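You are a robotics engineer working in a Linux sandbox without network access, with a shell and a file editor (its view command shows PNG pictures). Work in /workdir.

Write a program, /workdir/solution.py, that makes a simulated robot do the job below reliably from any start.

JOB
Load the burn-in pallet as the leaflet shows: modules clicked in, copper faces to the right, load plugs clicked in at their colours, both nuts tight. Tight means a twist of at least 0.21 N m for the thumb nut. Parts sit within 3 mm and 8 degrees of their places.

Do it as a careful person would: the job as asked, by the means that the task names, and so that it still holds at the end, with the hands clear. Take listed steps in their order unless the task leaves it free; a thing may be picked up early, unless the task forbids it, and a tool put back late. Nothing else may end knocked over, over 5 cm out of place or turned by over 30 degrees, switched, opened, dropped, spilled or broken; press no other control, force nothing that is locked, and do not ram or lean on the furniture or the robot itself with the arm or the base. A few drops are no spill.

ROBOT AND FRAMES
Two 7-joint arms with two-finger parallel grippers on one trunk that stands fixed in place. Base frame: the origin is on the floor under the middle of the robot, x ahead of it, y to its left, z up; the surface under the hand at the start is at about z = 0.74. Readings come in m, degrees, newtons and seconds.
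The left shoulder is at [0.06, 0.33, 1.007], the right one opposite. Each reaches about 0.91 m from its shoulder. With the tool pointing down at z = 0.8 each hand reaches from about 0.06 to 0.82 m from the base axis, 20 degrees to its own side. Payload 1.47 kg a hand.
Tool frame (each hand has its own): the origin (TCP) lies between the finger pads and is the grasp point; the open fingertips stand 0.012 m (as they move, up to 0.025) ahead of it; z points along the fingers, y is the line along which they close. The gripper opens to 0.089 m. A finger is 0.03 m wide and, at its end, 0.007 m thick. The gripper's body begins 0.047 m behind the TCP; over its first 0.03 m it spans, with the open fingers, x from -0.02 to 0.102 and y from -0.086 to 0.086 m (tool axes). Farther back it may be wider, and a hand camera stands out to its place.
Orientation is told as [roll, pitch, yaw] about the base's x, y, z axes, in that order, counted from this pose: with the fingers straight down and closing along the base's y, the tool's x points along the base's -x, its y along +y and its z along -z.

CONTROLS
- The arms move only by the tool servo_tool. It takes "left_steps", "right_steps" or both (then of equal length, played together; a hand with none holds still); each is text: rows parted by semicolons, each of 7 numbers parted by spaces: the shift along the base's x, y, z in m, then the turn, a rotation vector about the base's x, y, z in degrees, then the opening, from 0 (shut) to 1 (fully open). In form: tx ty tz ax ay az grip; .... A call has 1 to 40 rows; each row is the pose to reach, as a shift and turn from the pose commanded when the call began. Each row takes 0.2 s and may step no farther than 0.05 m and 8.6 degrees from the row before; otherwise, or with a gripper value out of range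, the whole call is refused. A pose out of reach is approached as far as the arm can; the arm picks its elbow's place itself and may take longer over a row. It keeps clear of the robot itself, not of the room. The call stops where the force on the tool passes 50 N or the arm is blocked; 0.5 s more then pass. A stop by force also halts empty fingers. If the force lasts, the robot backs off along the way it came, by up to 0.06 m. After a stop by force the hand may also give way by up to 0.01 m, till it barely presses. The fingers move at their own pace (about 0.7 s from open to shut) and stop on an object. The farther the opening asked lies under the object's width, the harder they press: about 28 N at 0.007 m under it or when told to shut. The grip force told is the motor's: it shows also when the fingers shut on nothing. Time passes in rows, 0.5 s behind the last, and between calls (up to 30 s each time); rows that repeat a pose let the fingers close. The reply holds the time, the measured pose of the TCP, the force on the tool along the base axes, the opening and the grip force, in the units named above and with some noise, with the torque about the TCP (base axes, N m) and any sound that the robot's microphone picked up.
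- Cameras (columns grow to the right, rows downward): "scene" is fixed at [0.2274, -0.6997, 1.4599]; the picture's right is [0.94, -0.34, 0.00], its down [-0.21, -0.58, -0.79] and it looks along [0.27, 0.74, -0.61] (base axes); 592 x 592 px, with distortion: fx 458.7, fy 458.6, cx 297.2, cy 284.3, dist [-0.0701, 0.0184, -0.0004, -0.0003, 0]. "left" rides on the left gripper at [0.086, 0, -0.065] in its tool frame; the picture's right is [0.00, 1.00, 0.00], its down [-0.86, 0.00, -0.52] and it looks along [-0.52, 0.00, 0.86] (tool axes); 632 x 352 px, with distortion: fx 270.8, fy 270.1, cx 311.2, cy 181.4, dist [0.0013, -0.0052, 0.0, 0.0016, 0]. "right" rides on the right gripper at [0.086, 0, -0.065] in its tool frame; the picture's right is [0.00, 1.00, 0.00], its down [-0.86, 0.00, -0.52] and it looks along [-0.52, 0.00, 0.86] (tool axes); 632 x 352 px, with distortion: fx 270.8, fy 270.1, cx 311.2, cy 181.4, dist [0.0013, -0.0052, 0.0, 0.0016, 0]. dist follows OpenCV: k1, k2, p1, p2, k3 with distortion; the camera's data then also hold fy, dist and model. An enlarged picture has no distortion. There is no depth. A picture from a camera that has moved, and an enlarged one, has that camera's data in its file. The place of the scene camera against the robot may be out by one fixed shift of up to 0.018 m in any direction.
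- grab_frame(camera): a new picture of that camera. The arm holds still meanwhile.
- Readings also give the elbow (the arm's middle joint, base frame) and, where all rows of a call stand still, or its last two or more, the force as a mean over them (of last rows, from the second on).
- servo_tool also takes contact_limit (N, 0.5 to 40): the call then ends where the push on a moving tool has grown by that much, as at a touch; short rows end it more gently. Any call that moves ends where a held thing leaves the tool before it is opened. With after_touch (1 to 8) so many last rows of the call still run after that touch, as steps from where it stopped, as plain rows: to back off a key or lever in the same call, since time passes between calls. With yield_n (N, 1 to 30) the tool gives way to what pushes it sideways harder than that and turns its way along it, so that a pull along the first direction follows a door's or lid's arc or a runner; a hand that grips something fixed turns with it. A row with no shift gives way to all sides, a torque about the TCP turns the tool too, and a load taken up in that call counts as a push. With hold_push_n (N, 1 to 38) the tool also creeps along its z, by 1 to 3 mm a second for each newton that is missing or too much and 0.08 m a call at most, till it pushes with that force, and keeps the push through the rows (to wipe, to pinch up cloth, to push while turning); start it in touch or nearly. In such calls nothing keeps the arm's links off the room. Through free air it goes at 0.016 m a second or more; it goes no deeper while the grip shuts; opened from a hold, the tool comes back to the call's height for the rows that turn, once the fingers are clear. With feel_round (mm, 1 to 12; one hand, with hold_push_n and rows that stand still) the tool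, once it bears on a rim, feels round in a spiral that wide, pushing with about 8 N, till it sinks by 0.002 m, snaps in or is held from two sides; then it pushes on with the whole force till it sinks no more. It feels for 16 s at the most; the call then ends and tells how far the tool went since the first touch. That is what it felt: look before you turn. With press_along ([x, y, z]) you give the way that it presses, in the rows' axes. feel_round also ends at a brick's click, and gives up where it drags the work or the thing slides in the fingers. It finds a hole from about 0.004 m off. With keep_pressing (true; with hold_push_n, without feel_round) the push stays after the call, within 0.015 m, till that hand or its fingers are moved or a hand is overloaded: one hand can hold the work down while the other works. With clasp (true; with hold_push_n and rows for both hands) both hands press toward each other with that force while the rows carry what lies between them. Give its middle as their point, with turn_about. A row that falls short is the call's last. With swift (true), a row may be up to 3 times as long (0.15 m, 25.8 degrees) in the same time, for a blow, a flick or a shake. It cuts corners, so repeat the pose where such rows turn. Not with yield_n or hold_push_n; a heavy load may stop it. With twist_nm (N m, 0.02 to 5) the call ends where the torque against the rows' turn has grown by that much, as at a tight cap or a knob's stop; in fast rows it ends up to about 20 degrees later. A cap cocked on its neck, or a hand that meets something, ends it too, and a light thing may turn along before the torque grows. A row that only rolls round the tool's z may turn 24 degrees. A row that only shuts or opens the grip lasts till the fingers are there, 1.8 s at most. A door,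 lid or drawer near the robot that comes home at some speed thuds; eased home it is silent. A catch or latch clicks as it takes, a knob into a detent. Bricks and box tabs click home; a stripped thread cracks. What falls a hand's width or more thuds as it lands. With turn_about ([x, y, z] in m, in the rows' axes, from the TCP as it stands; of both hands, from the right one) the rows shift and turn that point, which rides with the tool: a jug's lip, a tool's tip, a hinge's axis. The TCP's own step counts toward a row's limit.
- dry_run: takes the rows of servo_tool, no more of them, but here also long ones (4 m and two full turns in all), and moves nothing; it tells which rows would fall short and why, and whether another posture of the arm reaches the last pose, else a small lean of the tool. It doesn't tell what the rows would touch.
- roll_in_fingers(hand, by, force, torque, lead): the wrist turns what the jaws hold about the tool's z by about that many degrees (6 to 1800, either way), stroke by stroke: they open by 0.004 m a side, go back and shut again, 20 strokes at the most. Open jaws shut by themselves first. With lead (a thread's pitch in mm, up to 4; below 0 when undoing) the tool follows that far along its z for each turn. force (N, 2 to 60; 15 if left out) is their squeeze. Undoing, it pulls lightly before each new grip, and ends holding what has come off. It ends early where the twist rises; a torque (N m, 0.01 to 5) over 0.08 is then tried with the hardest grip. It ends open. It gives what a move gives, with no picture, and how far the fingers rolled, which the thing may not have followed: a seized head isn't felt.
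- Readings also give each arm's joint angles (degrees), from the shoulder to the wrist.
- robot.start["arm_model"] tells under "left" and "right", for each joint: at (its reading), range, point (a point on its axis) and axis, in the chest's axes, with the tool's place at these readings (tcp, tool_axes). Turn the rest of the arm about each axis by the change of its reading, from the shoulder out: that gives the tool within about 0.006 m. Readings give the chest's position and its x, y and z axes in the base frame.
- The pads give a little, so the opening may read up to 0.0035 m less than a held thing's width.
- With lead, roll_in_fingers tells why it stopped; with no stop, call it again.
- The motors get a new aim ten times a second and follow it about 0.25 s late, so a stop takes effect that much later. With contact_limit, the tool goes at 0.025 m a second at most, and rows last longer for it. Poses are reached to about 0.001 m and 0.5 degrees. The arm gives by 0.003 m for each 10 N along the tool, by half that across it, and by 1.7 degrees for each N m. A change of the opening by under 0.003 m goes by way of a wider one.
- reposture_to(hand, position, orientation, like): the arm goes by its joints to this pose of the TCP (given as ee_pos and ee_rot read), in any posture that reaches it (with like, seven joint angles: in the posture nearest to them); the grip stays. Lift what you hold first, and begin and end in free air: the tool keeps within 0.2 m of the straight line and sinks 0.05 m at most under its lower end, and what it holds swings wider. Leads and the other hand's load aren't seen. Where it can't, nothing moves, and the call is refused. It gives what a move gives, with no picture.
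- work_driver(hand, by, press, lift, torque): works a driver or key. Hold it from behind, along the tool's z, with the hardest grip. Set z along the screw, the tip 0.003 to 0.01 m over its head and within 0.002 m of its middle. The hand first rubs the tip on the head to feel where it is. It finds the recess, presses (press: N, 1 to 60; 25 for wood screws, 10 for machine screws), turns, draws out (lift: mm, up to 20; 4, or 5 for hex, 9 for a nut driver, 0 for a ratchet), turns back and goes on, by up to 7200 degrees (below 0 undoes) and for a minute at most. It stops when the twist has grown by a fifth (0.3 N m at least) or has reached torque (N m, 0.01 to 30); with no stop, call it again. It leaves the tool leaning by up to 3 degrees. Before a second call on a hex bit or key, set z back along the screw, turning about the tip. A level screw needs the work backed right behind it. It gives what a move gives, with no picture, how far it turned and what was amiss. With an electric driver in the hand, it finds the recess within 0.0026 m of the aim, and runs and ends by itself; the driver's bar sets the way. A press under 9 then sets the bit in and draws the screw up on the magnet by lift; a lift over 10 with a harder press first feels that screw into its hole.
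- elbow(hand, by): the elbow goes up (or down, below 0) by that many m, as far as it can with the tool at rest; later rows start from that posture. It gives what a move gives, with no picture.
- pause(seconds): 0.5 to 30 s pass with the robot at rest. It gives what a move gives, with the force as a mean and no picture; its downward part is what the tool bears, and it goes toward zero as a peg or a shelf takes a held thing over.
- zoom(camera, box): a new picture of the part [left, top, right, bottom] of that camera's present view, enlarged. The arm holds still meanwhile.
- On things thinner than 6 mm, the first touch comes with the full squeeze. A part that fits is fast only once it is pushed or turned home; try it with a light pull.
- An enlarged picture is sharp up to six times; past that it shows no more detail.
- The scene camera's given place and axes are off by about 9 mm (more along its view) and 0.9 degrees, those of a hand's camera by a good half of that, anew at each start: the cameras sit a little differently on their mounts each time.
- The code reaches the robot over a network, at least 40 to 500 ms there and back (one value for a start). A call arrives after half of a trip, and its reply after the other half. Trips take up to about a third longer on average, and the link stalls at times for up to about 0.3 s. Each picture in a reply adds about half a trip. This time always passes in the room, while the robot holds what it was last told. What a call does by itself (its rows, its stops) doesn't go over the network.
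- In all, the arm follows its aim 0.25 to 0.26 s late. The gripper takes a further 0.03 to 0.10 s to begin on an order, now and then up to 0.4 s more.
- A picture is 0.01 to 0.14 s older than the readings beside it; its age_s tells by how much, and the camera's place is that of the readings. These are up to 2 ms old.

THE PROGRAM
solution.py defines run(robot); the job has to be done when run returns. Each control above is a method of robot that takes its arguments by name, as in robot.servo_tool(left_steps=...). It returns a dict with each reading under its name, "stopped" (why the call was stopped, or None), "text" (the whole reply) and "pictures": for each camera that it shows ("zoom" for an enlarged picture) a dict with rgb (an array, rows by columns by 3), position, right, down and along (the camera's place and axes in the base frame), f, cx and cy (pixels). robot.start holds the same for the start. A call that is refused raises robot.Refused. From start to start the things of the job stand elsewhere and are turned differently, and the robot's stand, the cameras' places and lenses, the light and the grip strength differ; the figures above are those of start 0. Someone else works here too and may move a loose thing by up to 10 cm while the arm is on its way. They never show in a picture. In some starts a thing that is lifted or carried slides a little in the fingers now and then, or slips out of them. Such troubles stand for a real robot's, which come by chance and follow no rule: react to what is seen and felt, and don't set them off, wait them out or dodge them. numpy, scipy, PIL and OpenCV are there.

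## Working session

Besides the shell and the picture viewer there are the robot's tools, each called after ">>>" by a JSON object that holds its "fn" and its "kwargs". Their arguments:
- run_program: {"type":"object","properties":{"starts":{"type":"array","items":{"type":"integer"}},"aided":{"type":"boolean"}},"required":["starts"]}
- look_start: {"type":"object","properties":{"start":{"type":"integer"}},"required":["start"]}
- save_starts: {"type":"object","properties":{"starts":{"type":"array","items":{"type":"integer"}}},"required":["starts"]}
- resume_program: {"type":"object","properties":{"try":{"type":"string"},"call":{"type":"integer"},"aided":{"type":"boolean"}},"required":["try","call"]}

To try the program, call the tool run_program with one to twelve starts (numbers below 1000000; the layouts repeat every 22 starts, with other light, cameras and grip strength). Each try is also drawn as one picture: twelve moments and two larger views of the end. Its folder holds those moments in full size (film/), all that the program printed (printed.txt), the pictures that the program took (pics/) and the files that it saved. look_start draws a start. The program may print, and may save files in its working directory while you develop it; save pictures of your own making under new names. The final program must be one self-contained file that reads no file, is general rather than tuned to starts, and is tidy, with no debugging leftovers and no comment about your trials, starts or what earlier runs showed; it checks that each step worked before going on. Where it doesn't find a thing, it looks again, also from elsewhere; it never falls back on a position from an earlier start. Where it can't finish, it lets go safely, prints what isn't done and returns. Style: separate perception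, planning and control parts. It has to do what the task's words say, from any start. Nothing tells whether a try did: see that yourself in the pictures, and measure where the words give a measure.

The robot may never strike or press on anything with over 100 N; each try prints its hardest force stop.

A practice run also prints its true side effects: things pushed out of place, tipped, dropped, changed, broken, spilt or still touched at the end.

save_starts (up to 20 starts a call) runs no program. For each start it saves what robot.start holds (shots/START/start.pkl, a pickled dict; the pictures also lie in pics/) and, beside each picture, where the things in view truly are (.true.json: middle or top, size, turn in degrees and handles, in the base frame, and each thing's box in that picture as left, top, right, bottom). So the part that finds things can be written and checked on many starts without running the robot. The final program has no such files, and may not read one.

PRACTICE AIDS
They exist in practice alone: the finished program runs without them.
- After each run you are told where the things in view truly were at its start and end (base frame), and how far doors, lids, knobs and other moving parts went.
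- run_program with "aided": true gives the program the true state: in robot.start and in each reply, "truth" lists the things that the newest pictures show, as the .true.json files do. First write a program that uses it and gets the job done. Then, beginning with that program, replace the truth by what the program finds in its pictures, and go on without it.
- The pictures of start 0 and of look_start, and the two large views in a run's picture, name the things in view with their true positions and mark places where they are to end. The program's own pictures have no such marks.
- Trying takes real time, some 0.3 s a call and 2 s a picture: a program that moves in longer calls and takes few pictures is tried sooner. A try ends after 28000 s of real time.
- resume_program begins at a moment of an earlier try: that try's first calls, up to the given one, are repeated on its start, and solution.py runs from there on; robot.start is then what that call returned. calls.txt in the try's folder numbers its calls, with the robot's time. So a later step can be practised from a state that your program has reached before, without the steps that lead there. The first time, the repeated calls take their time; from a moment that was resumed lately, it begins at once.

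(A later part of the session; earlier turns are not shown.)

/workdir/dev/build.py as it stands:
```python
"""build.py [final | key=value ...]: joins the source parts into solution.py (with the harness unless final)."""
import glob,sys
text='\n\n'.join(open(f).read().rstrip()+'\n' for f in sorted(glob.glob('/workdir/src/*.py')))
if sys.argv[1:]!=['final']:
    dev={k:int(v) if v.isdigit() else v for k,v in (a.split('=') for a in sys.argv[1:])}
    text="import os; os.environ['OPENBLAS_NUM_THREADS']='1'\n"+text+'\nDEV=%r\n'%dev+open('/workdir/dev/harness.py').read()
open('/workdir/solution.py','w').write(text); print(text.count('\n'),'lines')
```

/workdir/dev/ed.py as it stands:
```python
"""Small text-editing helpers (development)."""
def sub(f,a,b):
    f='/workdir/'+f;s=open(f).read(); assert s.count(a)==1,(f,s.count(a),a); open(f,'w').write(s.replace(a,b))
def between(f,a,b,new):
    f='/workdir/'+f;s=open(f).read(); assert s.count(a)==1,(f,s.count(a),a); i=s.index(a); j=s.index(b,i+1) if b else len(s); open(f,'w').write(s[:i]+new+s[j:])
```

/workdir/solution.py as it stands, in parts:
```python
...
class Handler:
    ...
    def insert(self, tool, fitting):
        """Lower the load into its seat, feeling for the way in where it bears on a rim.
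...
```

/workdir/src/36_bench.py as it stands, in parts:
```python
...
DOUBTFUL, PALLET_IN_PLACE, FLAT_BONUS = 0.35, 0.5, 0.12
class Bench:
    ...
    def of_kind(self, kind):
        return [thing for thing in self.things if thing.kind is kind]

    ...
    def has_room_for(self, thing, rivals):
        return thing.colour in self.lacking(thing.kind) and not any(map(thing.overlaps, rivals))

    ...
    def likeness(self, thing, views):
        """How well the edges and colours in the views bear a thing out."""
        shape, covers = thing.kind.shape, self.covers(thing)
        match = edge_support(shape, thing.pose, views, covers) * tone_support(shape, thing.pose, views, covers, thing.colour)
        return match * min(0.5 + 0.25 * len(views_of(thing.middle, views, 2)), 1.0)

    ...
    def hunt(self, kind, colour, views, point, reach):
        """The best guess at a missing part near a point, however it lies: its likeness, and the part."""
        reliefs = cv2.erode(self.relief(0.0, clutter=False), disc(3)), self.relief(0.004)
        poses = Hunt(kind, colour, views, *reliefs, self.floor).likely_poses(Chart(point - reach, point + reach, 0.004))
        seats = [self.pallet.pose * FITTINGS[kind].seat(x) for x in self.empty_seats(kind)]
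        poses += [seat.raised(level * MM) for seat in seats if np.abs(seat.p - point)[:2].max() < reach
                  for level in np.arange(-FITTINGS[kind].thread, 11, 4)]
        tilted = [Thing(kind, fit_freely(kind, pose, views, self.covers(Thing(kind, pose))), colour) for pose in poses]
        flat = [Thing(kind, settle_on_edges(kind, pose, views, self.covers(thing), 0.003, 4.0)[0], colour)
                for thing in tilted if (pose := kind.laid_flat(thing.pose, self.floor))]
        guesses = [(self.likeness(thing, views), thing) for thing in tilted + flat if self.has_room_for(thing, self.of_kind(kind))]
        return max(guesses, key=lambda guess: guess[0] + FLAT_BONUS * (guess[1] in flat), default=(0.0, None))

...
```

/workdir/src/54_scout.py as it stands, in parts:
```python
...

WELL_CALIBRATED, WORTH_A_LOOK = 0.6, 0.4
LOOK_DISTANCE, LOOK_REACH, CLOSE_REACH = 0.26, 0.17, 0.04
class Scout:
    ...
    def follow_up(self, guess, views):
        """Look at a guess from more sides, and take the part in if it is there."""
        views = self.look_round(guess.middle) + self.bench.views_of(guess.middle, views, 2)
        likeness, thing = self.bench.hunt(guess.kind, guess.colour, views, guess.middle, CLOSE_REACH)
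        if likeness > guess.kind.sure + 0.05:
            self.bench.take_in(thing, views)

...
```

```bash
cd /workdir; cat dev/harness.py
```

```text
# ---- development harness (not part of the final program) ----
import os as _os, pickle as _pickle, time as _time, traceback as _tb, functools as _ft
np.set_printoptions(precision=1, suppress=True, linewidth=220)
_KINDS = {k.name: k for k in (PALLET, RACK, *PARTS)}


def _f(v):
    if isinstance(v, Pose): return 'P(%s y%.1f t%.1f)' % (' '.join('%.1f' % x for x in v.p * 1e3), split_rotation(v.R)[1] if v.R[2, 2] < 0 else v.yaw, min(tilt_of(v.R), 180 - tilt_of(v.R)))
    if isinstance(v, Thing): return '%s@%s' % (v, _f(v.pose))
    if isinstance(v, Stop): return 'Stop(%s o%.0f%s)' % (_f(v.tool), v.opening * 1e3, ' out %s' % (v.way_out * 1e3) if v.way_out[:2].any() else '')
    if isinstance(v, Carry): return 'Carry(%s %s w%.0f c%.1f %s %s)' % (v.use, v.hand, v.width * 1e3, v.cost, _f(v.pick), _f(v.place))
    if isinstance(v, Kind): return v.name
    if isinstance(v, (float, np.floating)): return '%.3f' % v
    if isinstance(v, np.ndarray): return str(v * 1e3) if v.size < 5 else 'arr'
    if isinstance(v, (list, tuple)): return '[%s]' % ' '.join(map(_f, v)) if len(v) < 4 else '[%d]' % len(v)
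    if isinstance(v, (str, int, bool, np.bool_, np.integer)) or v is None: return str(v)
    return '.'


def _d(a, b, about=np.zeros(3)):
    return 'd%s r%s' % ((b(about) - a(about)) * 1e3, rotation_vector(b.R @ a.R.T))


class _Spy:
    def __init__(s, robot):
        s.r, s.start, s.Refused, s.n, s.t = robot, robot.start, robot.Refused, 0, 0
        s.f, s.rec, s.truth, s.job, s.t0 = open('log.txt', 'w'), open('replies.pkl', 'wb'), [], None, _time.time()

    torque = False
    def log(s, *a): print(*a, file=s.f, flush=True)

    def __getattr__(s, name):
        def call(**kw):
            s.n += 1
            try: r = getattr(s.r, name)(**kw)
            except s.Refused as e:
                s.log('  #%d %s REFUSED %s' % (s.n, name, e)); raise
            _pickle.dump((s.n, name, kw, {k: v for k, v in r.items() if k not in ('pictures', 'arm_model')}), s.rec); s.rec.flush()
            if r.get('truth'): s.truth = r['truth']
            h = kw.get('hand') or kw.get('camera') or ('left' if 'left_steps' in kw else 'right')
            if name == 'zoom': s.log('  #%d zoom %s' % (s.n, h[0]), r.get('heard') or ''); return r
            s.t = r['time_s']
            if s.torque: s.log('  = torque', r[h + '_ft_torque'], r['stopped'])
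            rows = kw.get(h + '_steps', '').count(';') + 1
            opts = ' '.join('%s=%s' % (k[:7], v) for k, v in kw.items() if k in ('contact_limit', 'hold_push_n', 'feel_round', 'by', 'twist_nm'))
            more = [l[:150] for l in r['text'].split('\n') if not l.startswith(('left_', 'right_', 'chest', 'time_s', 'left joints', 'right joints', 'stops so far', 'truth'))]
            more = [l.replace('the force on the tool changed by as much as was asked; the commanded pose now lies on the row\'s line, as far along as the tool got', 'TOUCH')[:130] for l in more]
            s.log('  #%d %.0fs %s %s n%d %s' % (s.n, s.t, name[:5], h[0], rows, opts), np.array(r[h + '_ee_pos']) * 1e3, r[h + '_ee_rot'], 'F', np.array(r.get(h + '_mean force') or r[h + '_force']), 'w%.1f' % (r[h + '_gripper_width'] * 1e3), 'q', np.int32(r[h + '_joint angles']) if name[:5] == 'repos' or rows > 12 else '', more or '')
            return r
        return call


def _state(job):
    B, m = job.bench, job.mover
    return dict(floor=B.floor, sockets=B.sockets, surface=np.packbits(B.surface), leaflets=np.uint8(B.leaflets * 500), clutter=np.uint8(B.clutter * 500 + .5),
                things=[(x.kind.name, x.pose.p, x.pose.R, x.colour, x.holder and x.holder.kind.name) for x in B.things], active=m.arm and m.arm.hand,
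                arms={h: dict(mount=(a.camera.mount.p, a.camera.mount.R), shift=a.camera.shift, gains=a.camera.gains, aim=(a.aim.p, a.aim.R), doubt=a.doubt, clicks=a.clicks, opening=a.opening, offsets=a.offsets) for h, a in m.arms.items()})


def _restore(job, D):
    th, m = D['things'], job.mover
    B = m.bench = Bench(Pose(*th[0][1:3]), D['sockets']); B.floor = D['floor']
    B.surface = np.unpackbits(D['surface'])[:B.surface.size].reshape(B.surface.shape) > 0
    B.leaflets, B.clutter = np.float32(D['leaflets']) / 500, np.float32(D['clutter']) / 500
    things = [Thing(_KINDS[name], Pose(p, R), c) for name, p, R, c, h in th[1:]]
    B.things += things
    for t, e in zip(things, th[1:]): t.holder = B.of_kind(_KINDS[e[4]])[0] if e[4] else None
    for h, a in m.arms.items():
        d = D['arms'][h]; a.camera.mount, a.camera.shift, a.camera.gains = Pose(*d['mount']), d['shift'], d['gains']
        a.aim, a.doubt, a.opening, a.offsets = Pose(*d['aim']), d['doubt'], d['opening'], d['offsets']; a.clicks = d.get('clicks', 0)
    m.arm = D['active'] and m.arms[D['active']]


def _trace(spy, owner, name, after=None):
    fn = owner[name] if isinstance(owner, dict) else getattr(owner, name)

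    @_ft.wraps(fn)
    def traced(*a, **kw):
        t0, args = _time.process_time(), a if isinstance(owner, dict) else a[1:]
        text = ' '.join(_f(v) for v in args)
        if after is None: spy.log('>', name, text)
        try: r = fn(*a, **kw)
        except (Mishap, Stuck) as e:
            if not hasattr(e, 'told'): e.told = 1; spy.log('!! MISHAP', e, _f(getattr(e, 'where', None)))
            raise
        if after: 
            more = after(r, *a)
            if more is not None: spy.log('  =', name, more, 'cpu%.1f' % (_time.process_time() - t0))
        return r
    owner.__setitem__(name, traced) if isinstance(owner, dict) else setattr(owner, name, traced)


def _odd_setup(job, kind, spy):
    """Practice: sets a part down gently in an unusual pose and forgets it."""
    B = job.bench; rng = DEV.setdefault('rng', np.random.default_rng(int(B.pallet.pose.p[0] * 1e7)))
    things = B.loose(kind, next_seat(B, kind)[1])
    tag = (kind.name, len(B.empty_seats(kind)))
    if not things or kind is BAR or DEV.get('tag') == tag: return
    DEV['tag'] = tag
    if rng.random() * 100 > DEV['odd']: return
    thing = things[rng.integers(len(things))]; planner = Planner(B, thing); start = planner.start(); relief = B.relief(0.0, without=[thing])
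    for _ in range(60):
        on_edge = rng.random() < 0.6
        rest = kind.rests[rng.integers(len(kind.rests))]
        if on_edge:
            k = rng.integers(2); local = rng.uniform(-1, 1, 3) * (170, 85, 0); local[k] = np.sign(local[k]) * ((170, 85)[k] + rng.uniform(2, 7))
            x, y, _ = B.pallet.pose(local * MM)
        else: x, y = rng.uniform(.3, .65), rng.uniform(-.35, .45)
        pose = kind.resting(rest, x, y, B.floor + 0.014 * on_edge, rng.uniform(0, 360))
        if FINE_CHART.lookup(relief, pose(part_points(kind))).max() > (0.0145 if on_edge else 0) or x < .27: continue
        carry = plan_carry(start, planner.site(pose))
        if carry:
            spy.log('== ODD', _f(thing), 'edge' * on_edge, _f(pose), 'up', pose.R[2])
            job.handler.run(thing, carry, None)
            job.handler.lose(thing, 'practice pose')


_real_run = run


def run(robot):
    spy, G = _Spy(robot), globals()
    spy.n = DEV.get('call', 0) if robot.start['time_s'] > 0 else 0

    def truth_of(kind, pose):
        near = [(np.linalg.norm((pose(kind.middle) - t['centre'])[:2]), i) for i, t in enumerate(spy.truth) if kind.name in t['name']]
        if not near or min(near)[0] > .12: return ''
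        t = spy.truth[min(near)[1]]
        return 'truth-est %s yaw %s tilt %s' % ((t['centre'] - pose(kind.middle)) * 1e3, t.get('yaw'), t.get('tilt'))
    for owner, names in ((Handler, ('run', 'fit', 'set_down', 'slide', 'screw_on', 'secure')), (Scout, ('survey', 'refresh', 'find', 'find_pallet', 'look_round')), (Mover, ('park',))):
        for name in names: _trace(spy, owner, name)
    _trace(spy, Handler, 'free_hand', lambda r, *a: _f(r) if r else None)
    for name in ('is_fast', 'run_down', 'prove_tight', 'push_home'): _trace(spy, Handler, name, lambda r, *a: str(r))
    _trace(spy, Bench, 'hunt', lambda r, B, kind, colour, views, point, reach: '%s %s at %s reach %.2f views %d -> %.2f %s %s' % (colour, kind.name, _f(point), reach, len(views), r[0], _f(r[1]), r[1] and truth_of(kind, r[1].pose)))
    _trace(spy, Bench, 'take_in', lambda r, B, t, v: '%s seated %s' % (_f(t), t.holder is not None))
    def slid(r, looks, held, view): return 'n %d %s' % (len(looks.edges), 'same' if r is held else 'SLID ' + _d(view.tool * held, view.tool * r))
    _trace(spy, G, 'pose_in_fingers', slid)
    _trace(spy, G, 'calibrate', lambda r, g, c, o: '%s mount %s' % (_f(r), _d(Pose(), c[0].camera.mount)))
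    _trace(spy, G, 'plan_next', lambda r, *a: _f(a[2]))
    def load_spy(r, h):
        L = h.mover.load
        return '%s %s' % (L.thing, truth_of(L.thing.kind, r.tool * L.held))
    _trace(spy, Handler, 'look_at_load', load_spy)
    _trace(spy, G, 'squared_by_pads', lambda r, planned, actual: 'actual %s kept %s' % (_d(planned, actual), _d(planned, r)))
    _trace(spy, Handler, 'insert', lambda r, h, tool, f: '%s off %s clicks %d' % (_f(r), (h.bench.pallet.pose.R.T @ (h.arm.pose.p - tool.p)) * 1e3, h.arm.clicks))
    add = Bench.add
    def add_spy(B, found, views, caution):
        found = list(found); add(B, found, views, caution)
        if found: spy.log('  = add: lacking', [(k.name, len(B.lacking(k))) for k in (RACK, *PARTS) if B.lacking(k)], ' '.join('%s:%.2f%s' % (t.kind.name[-4:], m, '*' * (t in B.things)) for m, t in sorted(found, key=lambda e: -e[0]) if m > .3))
    Bench.add = add_spy
    last = {}
    settle, follow = G['refit'], Bench.follow_pallet
    def settle_spy(*a, **kw):
        last['fit'] = settle(*a, **kw); last['from'] = a[1]; return last['fit']
    G['refit'] = settle_spy
    told = lambda r, B, t, v, *a: '%s %s views %d match %.2f %s %s' % (t, r, len(v), last['fit'][1], _d(last['from'], last['fit'][0], t.kind.middle), truth_of(t.kind, last['fit'][0]))
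    _trace(spy, Bench, 'confirm', told); _trace(spy, Bench, 'shows', told)
    def follow_spy(B, views):
        before = B.pallet.pose; r = follow(B, views); c = B.covers(B.pallet)
        spy.log('  = follow_pallet', r, _d(before, B.pallet.pose), 'sup %.2f n %d' % (edge_support(PALLET.shape, B.pallet.pose, views, c), sum(s.count for s in scan_edges(PALLET.shape, B.pallet.pose, views, MM, c))))
        return r
    Bench.follow_pallet = follow_spy
    advance, do = Job.advance, Job.do
    def advance_spy(job, kind):
        spy.log('== ADVANCE', kind.name, 'call', spy.n, 't %.0f real %.0f cpu %.0f' % (spy.t, _time.time() - spy.t0, _time.process_time()))
        _pickle.dump(_state(job), open('state_%d.pkl' % spy.n, 'wb'))
        DEV['count'] = DEV.get('count', 0) + 1
        if kind.name == DEV.get('until') or DEV['count'] > DEV.get('most', 999) or spy.t > DEV.get('cap', 2600): raise Stuck('dev stop')
        if DEV.get('odd') and job.bench.empty_seats(kind): _odd_setup(job, kind, spy)
        return advance(job, kind)
    Job.advance = advance_spy
    if robot.start['time_s'] > 0:
        Scout.survey = lambda self: None
        def do_resumed(job):
            _restore(job, _pickle.load(open('/workdir/runs/%s/state_%d.pkl' % (DEV['try'], DEV['call']), 'rb')))
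            replies = open('/workdir/runs/%s/replies.pkl' % DEV['try'], 'rb')
            while True:
                n, name, kw, r = _pickle.load(replies)
                if name != 'zoom':
                    for a in job.mover.arms.values(): a.reply = r
                if n >= DEV['call']: break
            jump, Arm.jump = Arm.jump, lambda *a: setattr(Arm, 'jump', jump) if a[0].hand == 'right' else None
            do(job)
        Job.do = do_resumed
        if 'left_ee_pos' not in robot.start: spy.start = dict(robot.start, **{h + k: v for h in SHOULDER for k, v in (('_ee_pos', [0, 0, 0]), ('_ee_rot', [0, 0, 0]))})
    def loud(name):
        fn = getattr(Job, name)
        def stage(job):
            spy.job = job
            try: return fn(job)
            except (Stuck, Mishap): raise
            except Exception:
                spy.log(_tb.format_exc()); print('CRASH', _tb.format_exc()[-600:]); raise
        setattr(Job, name, stage)
    loud('do'); loud('finish')
    proof = Handler.prove_tight
    def proof_spy(h):
        spy.torque = True
        if DEV.get('unscrew') and len(spy.job.tight) == 0 and not DEV.get('did'):
            DEV['did'] = 1; a = h.arm; spy.log('== BREAKAWAY before proof'); a.set_fingers(0.0)
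            for k in range(10): a._servo([a.aim.turned(turn(Z_AXIS, 0.25 if k < 6 else 3))] * 2)
            a.aim = a.reading; spy.log('== TIGHTEN')
            for k in range(24): a._servo([a.aim.turned(turn(Z_AXIS, -1.0 if a._read('ft_torque')[2] < .3 else -.15))] * 2)
            a.aim = a.reading
        r = proof(h); spy.torque = False
        return r
    Handler.prove_tight = proof_spy
    try: _real_run(spy)
    except Exception:
        spy.log(_tb.format_exc()); print('CRASH', _tb.format_exc()[-600:])
    import resource; spy.log('== MEM', resource.getrusage(resource.RUSAGE_SELF).ru_maxrss // 1024)
    spy.log('== END t %.0f real %.0f cpu %.0f' % (spy.t, _time.time() - spy.t0, _time.process_time()))
```

```bash
cd /workdir; grep -h "= hunt\|= take_in" runs/01[5-8]_start*/log.txt | cut -c1-190 | awk '{ if (0) ; print }' | grep -v -- "-> 0\.[012]" | head -70; cat src/22_kinds.py | sed -n 1,91p
```

```text
  = hunt orange load plug at [450.  150.  739.5] reach 0.10 views 4 -> 0.55 orange load plug@P(528.1 127.3 775.1 y-90.1 t12.9)  cpu6.5
  = hunt orange load plug at [ 650.  -650.   739.5] reach 0.10 views 2 -> 0.56 orange load plug@P(708.6 -550.0 751.4 y-92.0 t28.2)  cpu3.5
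  = hunt orange load plug at [ 650.  -450.   739.5] reach 0.10 views 3 -> 0.48 orange load plug@P(668.0 -475.2 785.8 y-91.9 t12.0)  cpu4.3
  = hunt orange load plug at [ 850.  -250.   739.5] reach 0.10 views 2 -> 0.70 orange load plug@P(871.7 -147.5 747.1 y-41.0 t89.6)  cpu2.3
  = hunt orange load plug at [ 876.4 -142.2  747. ] reach 0.04 views 5 -> 0.62 orange load plug@P(871.9 -147.3 746.7 y-41.7 t89.6)  cpu6.3
  = take_in orange load plug@P(871.9 -147.3 746.7 y-41.7 t89.6) seated False cpu0.0
  = hunt orange load plug at [ 876.6 -142.1  746.6] reach 0.17 views 3 -> 0.67 orange load plug@P(877.9 -141.9 765.5 y-41.6 t11.9)  cpu4.7
  = hunt orange load plug at [ 879.2 -141.3  758.6] reach 0.04 views 5 -> 0.67 orange load plug@P(872.6 -147.1 744.0 y138.7 t87.5)  cpu6.9
  = take_in orange load plug@P(872.6 -147.1 744.0 y138.7 t87.5) seated False cpu0.0
  = hunt orange load plug at [ 877.2 -141.9  744.4] reach 0.17 views 3 -> 0.58 orange load plug@P(872.5 -147.0 745.0 y139.1 t89.5)  cpu4.4
  = hunt orange load plug at [ 877.1 -141.7  745. ] reach 0.04 views 5 -> 0.57 orange load plug@P(872.5 -147.1 745.5 y-42.2 t89.1)  cpu14.0
  = take_in orange load plug@P(872.5 -147.1 745.5 y-42.2 t89.1) seated False cpu0.0
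  = hunt orange load plug at [ 877.1 -141.8  745.3] reach 0.17 views 3 -> 0.68 orange load plug@P(870.7 -147.5 749.0 y-39.4 t87.2)  cpu7.4
  = hunt orange load plug at [ 875.4 -142.3  748.7] reach 0.04 views 5 -> 0.67 orange load plug@P(872.5 -147.1 744.9 y-38.8 t89.4)  cpu6.8
  = take_in orange load plug@P(872.5 -147.1 744.9 y-38.8 t89.4) seated False cpu0.0
  = hunt orange load plug at [ 877.2 -141.9  744.8] reach 0.17 views 3 -> 0.66 orange load plug@P(872.6 -147.1 744.6 y-39.0 t89.5)  cpu7.6
  = hunt orange load plug at [ 877.2 -141.8  744.6] reach 0.04 views 5 -> 0.60 orange load plug@P(878.3 -141.6 765.5 y-40.1 t10.9)  cpu8.4
  = take_in orange load plug@P(878.3 -141.6 765.5 y-40.1 t10.9) seated False cpu0.0
  = hunt orange load plug at [ 879.5 -141.1  758.6] reach 0.17 views 3 -> 0.64 orange load plug@P(872.5 -147.3 745.0 y-40.0 t88.6)  cpu5.3
  = hunt orange load plug at [ 877.1 -142.1  744.9] reach 0.04 views 5 -> 0.63 orange load plug@P(872.6 -147.2 744.8 y-40.2 t88.7)  cpu9.7
  = take_in orange load plug@P(872.6 -147.2 744.8 y-40.2 t88.7) seated False cpu0.0
  = hunt orange load plug at [ 877.2 -141.9  744.7] reach 0.17 views 3 -> 0.63 orange load plug@P(872.5 -147.0 745.2 y-39.3 t89.2)  cpu4.2
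  = hunt orange load plug at [ 877.2 -141.8  745.1] reach 0.04 views 5 -> 0.64 orange load plug@P(872.5 -147.1 745.4 y-39.2 t89.6)  cpu8.7
  = take_in orange load plug@P(872.5 -147.1 745.4 y-39.2 t89.6) seated False cpu0.0
  = hunt orange load plug at [ 877.1 -141.9  745.3] reach 0.17 views 3 -> 0.64 orange load plug@P(872.7 -147.0 744.7 y138.7 t89.4)  cpu4.8
  = hunt orange load plug at [ 877.3 -141.7  744.7] reach 0.04 views 5 -> 0.57 orange load plug@P(872.5 -147.2 745.2 y-41.8 t89.2)  cpu5.9
  = take_in orange load plug@P(872.5 -147.2 745.2 y-41.8 t89.2) seated False cpu0.0
  = hunt orange load plug at [ 877.1 -141.9  745.1] reach 0.17 views 3 -> 0.65 orange load plug@P(872.6 -147.0 744.6 y138.6 t89.5)  cpu4.7
  = hunt orange load plug at [ 877.3 -141.7  744.6] reach 0.04 views 5 -> 0.70 orange load plug@P(874.3 -138.7 765.5 y-41.6 t12.1)  cpu5.7
  = take_in orange load plug@P(874.3 -138.7 765.5 y-41.6 t12.1) seated False cpu0.0
  = hunt orange load plug at [ 875.6 -138.   758.7] reach 0.17 views 3 -> 0.60 orange load plug@P(872.5 -147.2 745.5 y-41.8 t88.6)  cpu3.9
  = hunt orange load plug at [ 877.  -141.9  745.4] reach 0.04 views 5 -> 0.59 orange load plug@P(872.4 -147.0 745.3 y-43.0 t89.3)  cpu8.1
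  = take_in orange load plug@P(872.4 -147.0 745.3 y-43.0 t89.3) seated False cpu0.0
  = hunt orange load plug at [ 877.  -141.7  745.2] reach 0.17 views 3 -> 0.66 orange load plug@P(872.6 -147.1 744.5 y138.4 t90.0)  cpu4.3
  = hunt orange load plug at [ 877.2 -141.8  744.5] reach 0.04 views 5 -> 0.67 orange load plug@P(872.4 -147.0 744.9 y-39.6 t88.8)  cpu5.6
  = take_in orange load plug@P(872.4 -147.0 744.9 y-39.6 t88.8) seated False cpu0.0
  = hunt orange load plug at [ 877.1 -141.8  744.7] reach 0.17 views 3 -> 0.69 orange load plug@P(872.7 -147.0 744.2 y139.0 t87.7)  cpu5.3
  = hunt orange load plug at [ 877.3 -141.7  744.5] reach 0.04 views 5 -> 0.57 orange load plug@P(872.6 -147.0 744.9 y-41.8 t89.6)  cpu4.7
  = take_in orange load plug@P(872.6 -147.0 744.9 y-41.8 t89.6) seated False cpu0.0
  = hunt orange load plug at [ 877.2 -141.7  744.8] reach 0.17 views 3 -> 0.65 orange load plug@P(872.8 -147.0 744.3 y138.4 t89.7)  cpu5.5
  = hunt orange load plug at [ 877.4 -141.8  744.4] reach 0.04 views 5 -> 0.66 orange load plug@P(872.6 -147.0 744.8 y-39.4 t89.0)  cpu7.3
  = take_in orange load plug@P(872.6 -147.0 744.8 y-39.4 t89.0) seated False cpu0.0
  = hunt orange load plug at [ 877.3 -141.8  744.7] reach 0.17 views 3 -> 0.66 orange load plug@P(872.7 -147.1 744.1 y138.4 t89.8)  cpu4.3
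  = hunt orange load plug at [ 877.3 -141.9  744.2] reach 0.04 views 5 -> 0.61 orange load plug@P(872.5 -147.1 744.7 y-41.2 t89.1)  cpu6.7
  = take_in orange load plug@P(872.5 -147.1 744.7 y-41.2 t89.1) seated False cpu0.0
  = hunt orange load plug at [ 877.1 -141.9  744.6] reach 0.17 views 3 -> 0.59 orange load plug@P(872.5 -147.2 745.2 y-41.3 t89.4)  cpu6.6
  = hunt orange load plug at [ 877.1 -141.9  745.2] reach 0.04 views 5 -> 0.65 orange load plug@P(872.4 -147.0 745.1 y-39.0 t89.2)  cpu6.3
  = take_in orange load plug@P(872.4 -147.0 745.1 y-39.0 t89.2) seated False cpu0.0
  = hunt orange load plug at [ 877.1 -141.8  745. ] reach 0.17 views 3 -> 0.61 orange load plug@P(870.7 -147.5 748.7 y-44.8 t88.1)  cpu4.2
  = hunt orange load plug at [ 875.3 -142.2  748.5] reach 0.04 views 5 -> 0.67 orange load plug@P(872.4 -147.1 745.0 y-38.7 t89.3)  cpu4.7
  = take_in orange load plug@P(872.4 -147.1 745.0 y-38.7 t89.3) seated False cpu0.0
  = hunt orange load plug at [ 877.  -141.9  744.9] reach 0.17 views 3 -> 0.65 orange load plug@P(872.6 -147.2 744.8 y-38.8 t89.4)  cpu3.9
  = hunt orange load plug at [ 877.2 -141.9  744.7] reach 0.04 views 5 -> 0.57 orange load plug@P(872.6 -147.1 745.2 y-41.5 t89.1)  cpu5.8
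  = take_in orange load plug@P(872.6 -147.1 745.2 y-41.5 t89.1) seated False cpu0.0
  = hunt orange load plug at [ 877.2 -141.8  745.1] reach 0.17 views 3 -> 0.67 orange load plug@P(870.7 -147.5 749.1 y-39.4 t86.8)  cpu4.0
  = hunt orange load plug at [ 875.3 -142.3  748.7] reach 0.04 views 5 -> 0.65 orange load plug@P(872.4 -147.0 745.0 y-38.7 t88.7)  cpu5.3
  = take_in orange load plug@P(872.4 -147.0 745.0 y-38.7 t88.7) seated False cpu0.0
  = hunt orange load plug at [ 877.1 -141.8  744.9] reach 0.17 views 3 -> 0.64 orange load plug@P(872.2 -147.1 745.5 y-38.2 t88.9)  cpu4.4
  = hunt orange load plug at [ 876.8 -141.9  745.4] reach 0.04 views 5 -> 0.68 orange load plug@P(872.5 -147.0 744.7 y-39.6 t89.3)  cpu6.6
  = take_in orange load plug@P(872.5 -147.0 744.7 y-39.6 t89.3) seated False cpu0.0
  = hunt orange load plug at [ 877.2 -141.8  744.6] reach 0.17 views 3 -> 0.65 orange load plug@P(872.5 -147.2 744.7 y-37.9 t89.5)  cpu4.5
  = hunt orange load plug at [ 877.1 -141.9  744.7] reach 0.04 views 5 -> 0.72 orange load plug@P(874.0 -138.7 766.0 y-40.9 t11.5)  cpu6.0
  = take_in orange load plug@P(874.0 -138.7 766.0 y-40.9 t11.5) seated False cpu0.0
  = hunt orange load plug at [ 875.3 -138.2  759.2] reach 0.17 views 3 -> 0.65 orange load plug@P(872.6 -146.9 744.4 y138.4 t89.7)  cpu5.0
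  = hunt orange load plug at [ 877.3 -141.7  744.5] reach 0.04 views 5 -> 0.57 orange load plug@P(872.6 -147.0 744.9 y-41.5 t89.5)  cpu6.0
  = take_in orange load plug@P(872.6 -147.0 744.9 y-41.5 t89.5) seated False cpu0.0
  = hunt orange load plug at [ 877.2 -141.8  744.8] reach 0.17 views 3 -> 0.65 orange load plug@P(872.6 -147.1 744.5 y-39.7 t89.7)  cpu7.5
  = hunt orange load plug at [ 877.3 -141.8  744.4] reach 0.04 views 5 -> 0.65 orange load plug@P(872.6 -147.0 744.7 y-39.4 t89.3)  cpu9.0
  = take_in orange load plug@P(872.6 -147.0 744.7 y-39.4 t89.3) seated False cpu0.0
  = hunt orange load plug at [ 877.2 -141.8  744.7] reach 0.17 views 3 -> 0.63 orange load plug@P(872.6 -147.0 744.9 y-39.2 t89.3)  cpu4.7
HALF_TURN = turn(Z_AXIS, 180)
UPRIGHT, INVERTED = np.eye(3), turn(Y_AXIS, 180)
X_UP, X_DOWN, Y_UP, Y_DOWN = turn(Y_AXIS, -90), turn(Y_AXIS, 90), turn(X_AXIS, 90), turn(X_AXIS, -90)


@dataclass(eq=False)
class Kind:
    """A kind of thing: its looks, its box in mm, the ways it can lie (the usual one first), the turns
    about its middle that leave it as it is, and the likeness from which it counts as found."""
    name: str
    shape: Shape
    low: tuple
    high: tuple
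    rests: tuple = (UPRIGHT,)
    twins: tuple = (UPRIGHT, HALF_TURN)
    is_round: bool = False
    sure: float = 0.5

    @cached_property
    def corners(self):
        if self.is_round:
            return np.vstack([ring(16) * self.high[0] + z * Z_AXIS for z in (self.low[2], self.high[2])]) * MM
        return corners_of(self.low, self.high) * MM

    @cached_property
    def middle(self):
        return self.corners.mean(axis=0)

    @cached_property
    def pieces(self):
        """The corners of convex pieces that together hold the thing."""
        if self is not PALLET:
            return [self.corners]
        studs = [np.vstack([ring(8) * 4 + (x, ROW_Y, z) for z in (0, STUD_TOP)]) * MM for x in STUD_X]
        floors = [corners_of((x - 14, ROW_Y - 49, 0), (x + 14, ROW_Y + 49, 18)) * MM for x in SLOT_X]
        return studs + floors + [corners_of(*box) for box in self.shape.solids]

    def resting(self, rest, x, y, floor, yaw):
        """Its pose when it lies on a floor with its middle over a point."""
        R = turn(Z_AXIS, yaw) @ rest
        return Pose((x, y, floor) - (R @ self.middle) * (1, 1, 0) - (self.corners @ R[2]).min() * Z_AXIS, R)

    def laid_flat(self, pose, floor):
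        """The pose of rest on a floor that a pose comes near to, or None."""
        x, y, z = pose(self.middle)
        for twin, rest in grid(self.twin_poses(pose), self.rests):
            if twin.R[2] @ rest[2] > 0.985:
                flat = self.resting(rest, x, y, floor, Pose(R=twin.R @ rest.T).yaw)
                return flat if abs(flat(self.middle)[2] - z) < 0.005 else None
        return None

    def twin_poses(self, pose):
        """All the poses that look like this one."""
        spins = [turn(Z_AXIS, spin) for spin in range(0, 360, 15 if self.is_round else 360)]
        return [pose * Pose().turned(spin @ twin, self.middle) for twin in self.twins for spin in spins]


PALLET = Kind("pallet", pallet_shape(), (-170, -85, 0), (170, 85, BOARD_TOP), twins=(UPRIGHT,))
RACK = Kind("rack", rack_shape(), (-20, -92, 0), (20, 92, RACK_TOP))
MODULE = Kind("power module", module_shape(), (-10, -45, 0), (10, 45, 42),
              (UPRIGHT, X_UP, X_DOWN, INVERTED, Y_UP, Y_DOWN), twins=(UPRIGHT,))
SINK = Kind("heat sink", sink_shape(), (-19, -20.4, 0), (19, 20.4, 54), (UPRIGHT, X_UP, Y_UP, INVERTED))
PLUG = Kind("load plug", plug_shape(), (-16, -8, -14), (16, 8, 28), (Y_UP, X_UP, INVERTED))
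SLEEVE = Kind("sleeve", sleeve_shape(), (-11, -11, 0), (11, 11, 66), (UPRIGHT, X_UP), (UPRIGHT, INVERTED), True, 0.68)
BAR = Kind("locking bar", bar_shape(), (-165, -14, 0), (165, 14, 12), (UPRIGHT, Y_UP), (UPRIGHT, HALF_TURN, INVERTED, INVERTED @ HALF_TURN))
NUT = Kind("thumb nut", nut_shape(), (-15, -15, 0), (15, 15, 18), (UPRIGHT, INVERTED, X_UP), (UPRIGHT,), True)
PARTS = {MODULE: 5, SINK: 5, PLUG: 5, SLEEVE: 2, BAR: 1, NUT: 2}


@dataclass(eq=False)
class Thing:
    """A thing on the bench. Its holder is the pallet or rack that it sits in."""
    kind: Kind
    pose: Pose
    colour: str = ""
    holder: "Thing" = None

    def __str__(self):
        return f"{self.colour} {self.kind.name}".strip()

    @property
    def middle(self):
        return self.pose(self.kind.middle)

    def overlaps(self, other):
        for a, b in ((self, other), (other, self)):
            core = b.pose.inverse()(a.pose(a.kind.middle + np.linspace(0, 0.8, 5)[:, None, None]
                                           * (a.kind.corners - a.kind.middle))) / MM
            if ((core > b.kind.low) & (core < b.kind.high)).all(axis=-1).any():
                return True
        return False
```

```bash
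cd /workdir; grep -h -B1 "= take_in" runs/018_start[4-9]/log.txt | cut -c1-190 | awk 'NR<14'; echo; for s in 4 6 7; do grep -h -B1 "= take_in" runs/018_start$s/log.txt | grep hunt | cut -c1-150 | awk '{for(i=1;i<=NF;i++) if($i=="->") printf "%s:%s ", $4,$(i+1)}'; echo; done; echo false; grep -h "= hunt" runs/018_start*/log.txt | grep "reach 0.04" | awk '{for(i=1;i<=NF;i++) if($i=="->" && $(i+1)<0.55) print}' | cut -c1-170
```

```text
  = hunt  heat sink at [611.9 155.9 792.5] reach 0.04 views 5 -> 0.91 heat sink@P(611.8 156.1 765.2 y-91.4 t1.0) truth-est [ 0.3 -0.7  0.8] yaw -91.0 tilt 1 cpu9.8
  = take_in heat sink@P(611.8 156.1 765.2 y-91.4 t1.0) seated True cpu0.0
--
  = hunt orange load plug at [ 722.  -293.1  767. ] reach 0.04 views 5 -> 0.78 orange load plug@P(721.6 -292.9 759.7 y91.3 t3.4) truth-est [-24.  116.    1.3] yaw 0.0 tilt 0 cpu7.5
  = take_in orange load plug@P(721.6 -292.9 759.7 y91.3 t3.4) seated False cpu0.0
--
  = hunt  power module at [479.3  94.  756.4] reach 0.04 views 5 -> 0.91 power module@P(498.5 94.5 764.6 y-178.9 t66.3) truth-est [0.8 0.  0.8] yaw 1.0 tilt 112 cpu7.6
  = take_in power module@P(498.5 94.5 764.6 y-178.9 t66.3) seated False cpu0.0
--
  = hunt  power module at [479.1  93.9 756.2] reach 0.04 views 5 -> 0.89 power module@P(498.9 94.4 764.0 y-179.0 t68.5) truth-est [ 0.6 -0.   0.7] yaw 1.0 tilt 112 cpu7.1
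  = take_in power module@P(498.9 94.4 764.0 y-179.0 t68.5) seated False cpu0.0
--
  = hunt  power module at [479.1  93.9 756.2] reach 0.04 views 5 -> 0.89 power module@P(499.0 94.5 764.1 y-178.5 t69.0) truth-est [ 0.6 -0.1  0.4] yaw 1.0 tilt 112 cpu16.4

sink:0.91 load:0.78 
module:0.91 module:0.89 module:0.89 module:0.85 module:0.86 module:0.86 module:0.85 module:0.89 module:0.92 module:0.89 module:0.90 module:0.86 module:0.89 module:0.92 module:0.88 module:0.88 module:0.89 module:0.88 module:0.86 module:0.87 module:0.88 module:0.87 module:0.87 module:0.88 
load:0.67 load:0.70 load:0.64 load:0.67 load:0.63 load:0.68 load:0.67 load:0.67 load:0.69 load:0.69 load:0.67 load:0.67 load:0.66 load:0.68 load:0.67 load:0.70 load:0.71 load:0.68 load:0.71 load:0.70 load:0.71 load:0.72 load:0.71 load:0.72 load:0.69 load:0.72 load:0.68 load:0.71 load:0.69 
false
```

```bash
cd /workdir; python3 - <<'E'
import sys; sys.path.insert(0,'dev')
from ed import *
sub('src/36_bench.py','''        guesses = [(self.likeness(thing, views), thing) for thing in tilted + flat if self.has_room_for(thing, self.of_kind(kind))]
        return max(guesses, key=lambda guess: guess[0] + FLAT_BONUS * (guess[1] in flat), default=(0.0, None))''','''        guesses = [(self.likeness(thing, views) + FLAT_BONUS * (thing in flat), thing)
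                   for thing in tilted + flat if self.has_room_for(thing, self.of_kind(kind))]
        return max(guesses, key=lambda guess: guess[0], default=(0.0, None))''')
sub('src/54_scout.py','if likeness > guess.kind.sure + 0.05:','if likeness > guess.kind.sure + HUNT_CAUTION:')
sub('src/54_scout.py','WELL_CALIBRATED, WORTH_A_LOOK = 0.6, 0.4','WELL_CALIBRATED, WORTH_A_LOOK, HUNT_CAUTION = 0.6, 0.45, 0.07')
E
python3 dev/build.py cap=2800 unscrew=1; python3 -c "import ast;ast.parse(open('solution.py').read())"; cp -r src old/src_019
```

```text
3036 lines
```

>>> {"fn": "run_program", "kwargs": {"starts": [10,11,12,13,14,15], "aided": true}}

```text
start 10: the program ran to its end; ended at 1625 s after 516 calls; force stops 0; side effects: none; picture: runs/019_start10/film.png
truly, at the start (base frame, m): burn-in pallet middle [0.534, -0.027, 0.793], turned -84.0 degrees; locking bar middle [0.736, -0.02, 0.746], turned -93.0 degrees; heat sink middle [0.621, -0.398, 0.767], turned 36.0 degrees; heat sink middle [0.615, -0.302, 0.767], turned 29.0 degrees; heat sink middle [0.749, -0.445, 0.767], turned 140.0 degrees; heat sink middle [0.78, -0.302, 0.767], turned 26.0 degrees; heat sink middle [0.459, -0.431, 0.767], turned 40.0 degrees; long sleeve middle [0.825, 0.262, 0.773], turned -165.0 degrees; long sleeve middle [0.495, 0.368, 0.773], turned -60.0 degrees; power module middle [0.505, 0.203, 0.761], turned -59.0 degrees; power module middle [0.555, 0.276, 0.761], turned -80.0 degrees; power module middle [0.573, 0.42, 0.761], turned -2.0 degrees; power module middle [0.69, 0.187, 0.761], turned 80.0 degrees; power module middle [0.696, 0.285, 0.761], turned -18.0 degrees; white load plug middle [0.697, -0.26, 0.768], turned 2.0 degrees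; yellow load plug middle [0.69, -0.423, 0.748], turned -22.0 degrees
truly, at the end (base frame, m): burn-in pallet middle [0.534, -0.027, 0.793], turned -84.0 degrees; locking bar middle [0.559, -0.025, 0.826], turned -84.0 degrees; heat sink middle [0.554, 0.027, 0.793], turned 96.0 degrees; heat sink middle [0.549, 0.078, 0.793], turned 95.0 degrees; heat sink middle [0.569, -0.127, 0.793], turned -84.0 degrees; heat sink middle [0.564, -0.076, 0.793], turned 95.0 degrees; heat sink middle [0.559, -0.025, 0.793], turned 95.0 degrees; long sleeve middle [0.544, 0.125, 0.787], turned 140.0 degrees; long sleeve middle [0.573, -0.174, 0.787], turned -129.0 degrees; power module middle [0.569, -0.128, 0.779], turned -85.0 degrees; power module middle [0.559, -0.025, 0.779], turned -84.0 degrees; power module middle [0.554, 0.027, 0.779], turned -85.0 degrees; power module middle [0.549, 0.079, 0.779], turned -84.0 degrees; power module middle [0.564, -0.077, 0.779], turned -85.0 degrees; white load plug middle [0.466, 0.071, 0.777], turned 95.0 degrees; yellow load plug middle [0.471, 0.02, 0.777], turned 95.0 degrees
Trouble: the power module slipped out of the fingers.
Trouble: the power module slipped out of the fingers.
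Trouble: the fingers missed the heat sink.
Trouble: the orange load plug slipped out of the fingers.
The pallet is loaded.

start 11: the program ran to its end; ended at 2280 s after 719 calls; force stops 0; side effects: none; picture: runs/019_start11/film.png
truly, at the start (base frame, m): burn-in pallet middle [0.532, 0.132, 0.793], turned -66.0 degrees; locking bar middle [0.742, 0.123, 0.746], turned -92.0 degrees; heat sink middle [0.804, -0.205, 0.767], turned 140.0 degrees; heat sink middle [0.42, -0.236, 0.767], turned -75.0 degrees; heat sink middle [0.49, -0.221, 0.767], turned -50.0 degrees; heat sink middle [0.367, -0.12, 0.767], turned -64.0 degrees; heat sink middle [0.777, -0.291, 0.767], turned -133.0 degrees; long sleeve middle [0.835, 0.487, 0.773], turned 177.0 degrees; long sleeve middle [0.534, 0.423, 0.773], turned 138.0 degrees; power module middle [0.406, 0.392, 0.761], turned -167.0 degrees; power module middle [0.593, 0.477, 0.761], turned -82.0 degrees; power module middle [0.56, 0.566, 0.761], turned 95.0 degrees; power module middle [0.64, 0.368, 0.761], turned -83.0 degrees; power module middle [0.744, 0.426, 0.761], turned -86.0 degrees; white load plug middle [0.744, -0.136, 0.748], turned 67.0 degrees; yellow load plug middle [0.744, -0.2, 0.748], turned -15.0 degrees
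truly, at the end (base frame, m): burn-in pallet middle [0.531, 0.132, 0.793], turned -66.0 degrees; locking bar middle [0.555, 0.143, 0.826], turned -66.0 degrees; heat sink middle [0.576, 0.094, 0.793], turned -66.0 degrees; heat sink middle [0.553, 0.141, 0.793], turned -66.0 degrees; heat sink middle [0.532, 0.189, 0.793], turned -65.0 degrees; heat sink middle [0.511, 0.237, 0.793], turned -66.0 degrees; heat sink middle [0.597, 0.048, 0.793], turned -66.0 degrees; long sleeve middle [0.492, 0.278, 0.787], turned 126.0 degrees; long sleeve middle [0.617, 0.006, 0.787], turned 87.0 degrees; power module middle [0.533, 0.189, 0.779], turned -66.0 degrees; power module middle [0.576, 0.095, 0.779], turned -66.0 degrees; power module middle [0.511, 0.237, 0.779], turned -65.0 degrees; power module middle [0.554, 0.142, 0.779], turned -66.0 degrees; power module middle [0.597, 0.047, 0.779], turned -66.0 degrees; white load plug middle [0.436, 0.203, 0.777], turned 114.0 degrees; yellow load plug middle [0.457, 0.155, 0.777], turned 115.0 degrees
Trouble: the heat sink is not in its seat.
Trouble: the heat sink is not in its seat.
Trouble: the heat sink slipped out of the fingers.
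Trouble: the heat sink slipped out of the fingers.
Trouble: the heat sink slipped out of the fingers.
Trouble: the way is blocked.
Trouble: the way is blocked.
Trouble: the way is blocked.
Trouble: the way is blocked.
Trouble: the way is blocked.
Trouble: the way is blocked.
The pallet is loaded.

start 12: the program ran to its end; ended at 1390 s after 505 calls; force stops 0; side effects: none; picture: runs/019_start12/film.png
truly, at the start (base frame, m): burn-in pallet middle [0.583, 0.08, 0.793], turned -90.0 degrees; locking bar middle [0.739, 0.092, 0.746], turned -96.0 degrees; heat sink middle [0.342, -0.175, 0.767], turned -82.0 degrees; heat sink middle [0.37, 0.003, 0.767], turned 62.0 degrees; heat sink middle [0.445, -0.254, 0.767], turned 46.0 degrees; heat sink middle [0.551, -0.157, 0.767], turned 49.0 degrees; heat sink middle [0.619, -0.215, 0.767], turned 93.0 degrees; long sleeve middle [0.492, 0.398, 0.773], turned -64.0 degrees; long sleeve middle [0.639, 0.388, 0.773], turned 115.0 degrees; power module middle [0.435, 0.253, 0.761], turned -90.0 degrees; power module middle [0.421, 0.43, 0.761], turned 26.0 degrees; power module middle [0.58, 0.458, 0.761], turned 17.0 degrees; power module middle [0.686, 0.301, 0.761], turned -89.0 degrees; power module middle [0.712, 0.344, 0.761], turned -86.0 degrees; white load plug middle [0.698, -0.177, 0.768], turned 0.0 degrees; yellow load plug middle [0.698, -0.253, 0.768], turned 0.0 degrees
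truly, at the end (base frame, m): burn-in pallet middle [0.582, 0.08, 0.793], turned -90.0 degrees; locking bar middle [0.607, 0.081, 0.826], turned -90.0 degrees; heat sink middle [0.606, 0.184, 0.793], turned -90.0 degrees; heat sink middle [0.608, 0.133, 0.793], turned 90.0 degrees; heat sink middle [0.608, -0.023, 0.793], turned 90.0 degrees; heat sink middle [0.608, 0.08, 0.793], turned 90.0 degrees; heat sink middle [0.607, 0.028, 0.793], turned 90.0 degrees; long sleeve middle [0.606, 0.231, 0.787], turned -137.0 degrees; long sleeve middle [0.608, -0.069, 0.787], turned 39.0 degrees; power module middle [0.608, -0.024, 0.779], turned -90.0 degrees; power module middle [0.607, 0.08, 0.779], turned -90.0 degrees; power module middle [0.607, 0.029, 0.779], turned -90.0 degrees; power module middle [0.607, 0.184, 0.779], turned -90.0 degrees; power module middle [0.607, 0.132, 0.779], turned -90.0 degrees; white load plug middle [0.524, 0.184, 0.777], turned 90.0 degrees; yellow load plug middle [0.524, 0.132, 0.777], turned 90.0 degrees
The pallet is loaded.

start 13: the program ran to its end; ended at 1589 s after 561 calls; force stops 0; side effects: none; picture: runs/019_start13/film.png
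truly, at the start (base frame, m): burn-in pallet middle [0.488, 0.067, 0.793], turned -8.0 degrees; locking bar middle [0.764, 0.124, 0.746], turned -90.0 degrees; heat sink middle [0.412, -0.125, 0.767], turned 137.0 degrees; heat sink middle [0.79, -0.217, 0.767], turned -13.0 degrees; heat sink middle [0.326, -0.258, 0.767], turned 24.0 degrees; heat sink middle [0.512, -0.373, 0.767], turned 144.0 degrees; heat sink middle [0.553, -0.135, 0.767], turned 85.0 degrees; long sleeve middle [0.832, 0.408, 0.773], turned 176.0 degrees; long sleeve middle [0.708, 0.41, 0.773], turned 152.0 degrees; power module middle [0.472, 0.228, 0.761], turned -80.0 degrees; power module middle [0.56, 0.386, 0.761], turned 5.0 degrees; power module middle [0.441, 0.427, 0.761], turned -173.0 degrees; power module middle [0.647, 0.256, 0.761], turned -74.0 degrees; power module middle [0.654, 0.316, 0.761], turned -98.0 degrees; white load plug middle [0.694, -0.167, 0.768], turned 1.0 degrees; yellow load plug middle [0.639, -0.339, 0.748], turned -75.0 degrees
truly, at the end (base frame, m): burn-in pallet middle [0.488, 0.067, 0.793], turned -8.0 degrees; locking bar middle [0.492, 0.092, 0.826], turned -8.0 degrees; heat sink middle [0.492, 0.092, 0.793], turned 172.0 degrees; heat sink middle [0.595, 0.078, 0.793], turned -8.0 degrees; heat sink middle [0.543, 0.085, 0.793], turned 172.0 degrees; heat sink middle [0.441, 0.1, 0.793], turned 172.0 degrees; heat sink middle [0.39, 0.107, 0.793], turned -8.0 degrees; long sleeve middle [0.64, 0.071, 0.787], turned 48.0 degrees; long sleeve middle [0.344, 0.113, 0.787], turned 114.0 degrees; power module middle [0.389, 0.107, 0.779], turned -8.0 degrees; power module middle [0.595, 0.078, 0.779], turned -8.0 degrees; power module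 middle [0.441, 0.099, 0.779], turned -8.0 degrees; power module middle [0.492, 0.092, 0.779], turned -8.0 degrees; power module middle [0.543, 0.085, 0.779], turned -8.0 degrees; white load plug middle [0.377, 0.025, 0.777], turned -8.0 degrees; yellow load plug middle [0.429, 0.017, 0.777], turned 172.0 degrees
Trouble: the power module slipped out of the fingers.
Trouble: the power module slipped out of the fingers.
The pallet is loaded.

start 14: the program ran to its end; ended at 2086 s after 677 calls; force stops 0; side effects: none; picture: runs/019_start14/film.png
truly, at the start (base frame, m): burn-in pallet middle [0.542, -0.038, 0.793], turned -91.0 degrees; locking bar middle [0.748, -0.016, 0.746], turned -91.0 degrees; heat sink middle [0.343, -0.347, 0.767], turned -65.0 degrees; heat sink middle [0.523, -0.346, 0.767], turned 112.0 degrees; heat sink middle [0.599, -0.268, 0.767], turned -28.0 degrees; heat sink middle [0.506, -0.461, 0.767], turned 103.0 degrees; heat sink middle [0.759, -0.223, 0.767], turned 82.0 degrees; long sleeve middle [0.768, 0.375, 0.773], turned -102.0 degrees; long sleeve middle [0.746, 0.329, 0.773], turned -133.0 degrees; power module middle [0.426, 0.19, 0.761], turned 128.0 degrees; power module middle [0.51, 0.39, 0.761], turned -6.0 degrees; power module middle [0.583, 0.312, 0.761], turned -86.0 degrees; power module middle [0.572, 0.197, 0.761], turned -75.0 degrees; power module middle [0.667, 0.271, 0.761], turned -91.0 degrees; white load plug middle [0.669, -0.251, 0.768], turned 5.0 degrees; yellow load plug middle [0.651, -0.429, 0.748], turned 129.0 degrees
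truly, at the end (base frame, m): burn-in pallet middle [0.542, -0.038, 0.793], turned -91.0 degrees; locking bar middle [0.568, -0.038, 0.826], turned -91.0 degrees; heat sink middle [0.568, -0.039, 0.793], turned -91.0 degrees; heat sink middle [0.568, 0.014, 0.793], turned -91.0 degrees; heat sink middle [0.568, 0.066, 0.793], turned 89.0 degrees; heat sink middle [0.566, -0.143, 0.793], turned -91.0 degrees; heat sink middle [0.565, -0.091, 0.793], turned 89.0 degrees; long sleeve middle [0.569, 0.112, 0.787], turned -74.0 degrees; long sleeve middle [0.565, -0.187, 0.787], turned 151.0 degrees; power module middle [0.568, 0.066, 0.779], turned -91.0 degrees; power module middle [0.568, 0.014, 0.779], turned -91.0 degrees; power module middle [0.567, -0.039, 0.779], turned -91.0 degrees; power module middle [0.567, -0.09, 0.779], turned -91.0 degrees; power module middle [0.566, -0.143, 0.779], turned -91.0 degrees; white load plug middle [0.485, 0.067, 0.777], turned 89.0 degrees; yellow load plug middle [0.485, 0.015, 0.777], turned 89.0 degrees
Trouble: the power module slipped out of the fingers.
Trouble: the way is blocked.
Trouble: the way is blocked.
Trouble: the way is blocked.
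Trouble: the way is blocked.
Trouble: the way is blocked.
Trouble: the heat sink is not where it was.
Trouble: the heat sink slipped out of the fingers.
Trouble: the heat sink slipped out of the fingers.
Trouble: the sleeve slipped out of the fingers.
The pallet is loaded.

start 15: the program ran to its end; ended at 2135 s after 710 calls; force stops 0; side effects: none; picture: runs/019_start15/film.png
truly, at the start (base frame, m): burn-in pallet middle [0.477, 0.071, 0.793], turned -94.0 degrees; locking bar middle [0.743, 0.063, 0.746], turned -87.0 degrees; heat sink middle [0.862, -0.234, 0.767], turned 95.0 degrees; heat sink middle [0.65, 0.072, 0.767], turned 14.0 degrees; heat sink middle [0.443, -0.176, 0.767], turned 12.0 degrees; heat sink middle [0.53, -0.189, 0.767], turned -58.0 degrees; heat sink middle [0.482, -0.302, 0.767], turned 39.0 degrees; long sleeve middle [0.634, 0.457, 0.773], turned -117.0 degrees; long sleeve middle [0.708, 0.449, 0.773], turned -68.0 degrees; power module middle [0.494, 0.311, 0.761], turned -102.0 degrees; power module middle [0.61, 0.301, 0.761], turned -93.0 degrees; power module middle [0.498, 0.412, 0.761], turned -155.0 degrees; power module middle [0.636, 0.197, 0.761], turned 17.0 degrees; power module middle [0.601, 0.397, 0.761], turned -104.0 degrees; white load plug middle [0.698, -0.177, 0.768], turned 0.0 degrees; yellow load plug middle [0.781, -0.278, 0.748], turned -86.0 degrees
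truly, at the end (base frame, m): burn-in pallet middle [0.476, 0.071, 0.793], turned -93.0 degrees; locking bar middle [0.501, 0.071, 0.826], turned -94.0 degrees; heat sink middle [0.495, -0.034, 0.793], turned 87.0 degrees; heat sink middle [0.508, 0.173, 0.793], turned -93.0 degrees; heat sink middle [0.501, 0.07, 0.793], turned -94.0 degrees; heat sink middle [0.503, 0.122, 0.793], turned 87.0 degrees; heat sink middle [0.497, 0.018, 0.793], turned 87.0 degrees; long sleeve middle [0.492, -0.08, 0.787], turned 104.0 degrees; long sleeve middle [0.509, 0.22, 0.787], turned -134.0 degrees; power module middle [0.498, 0.018, 0.779], turned -93.0 degrees; power module middle [0.495, -0.035, 0.779], turned -93.0 degrees; power module middle [0.504, 0.121, 0.779], turned -93.0 degrees; power module middle [0.507, 0.173, 0.779], turned -93.0 degrees; power module middle [0.501, 0.069, 0.779], turned -93.0 degrees; white load plug middle [0.424, 0.179, 0.777], turned -93.0 degrees; yellow load plug middle [0.421, 0.127, 0.777], turned 87.0 degrees
Trouble: the heat sink slipped out of the fingers.
Trouble: the orange load plug slipped out of the fingers.
Trouble: the white load plug slipped out of the fingers.
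The pallet is loaded.
```

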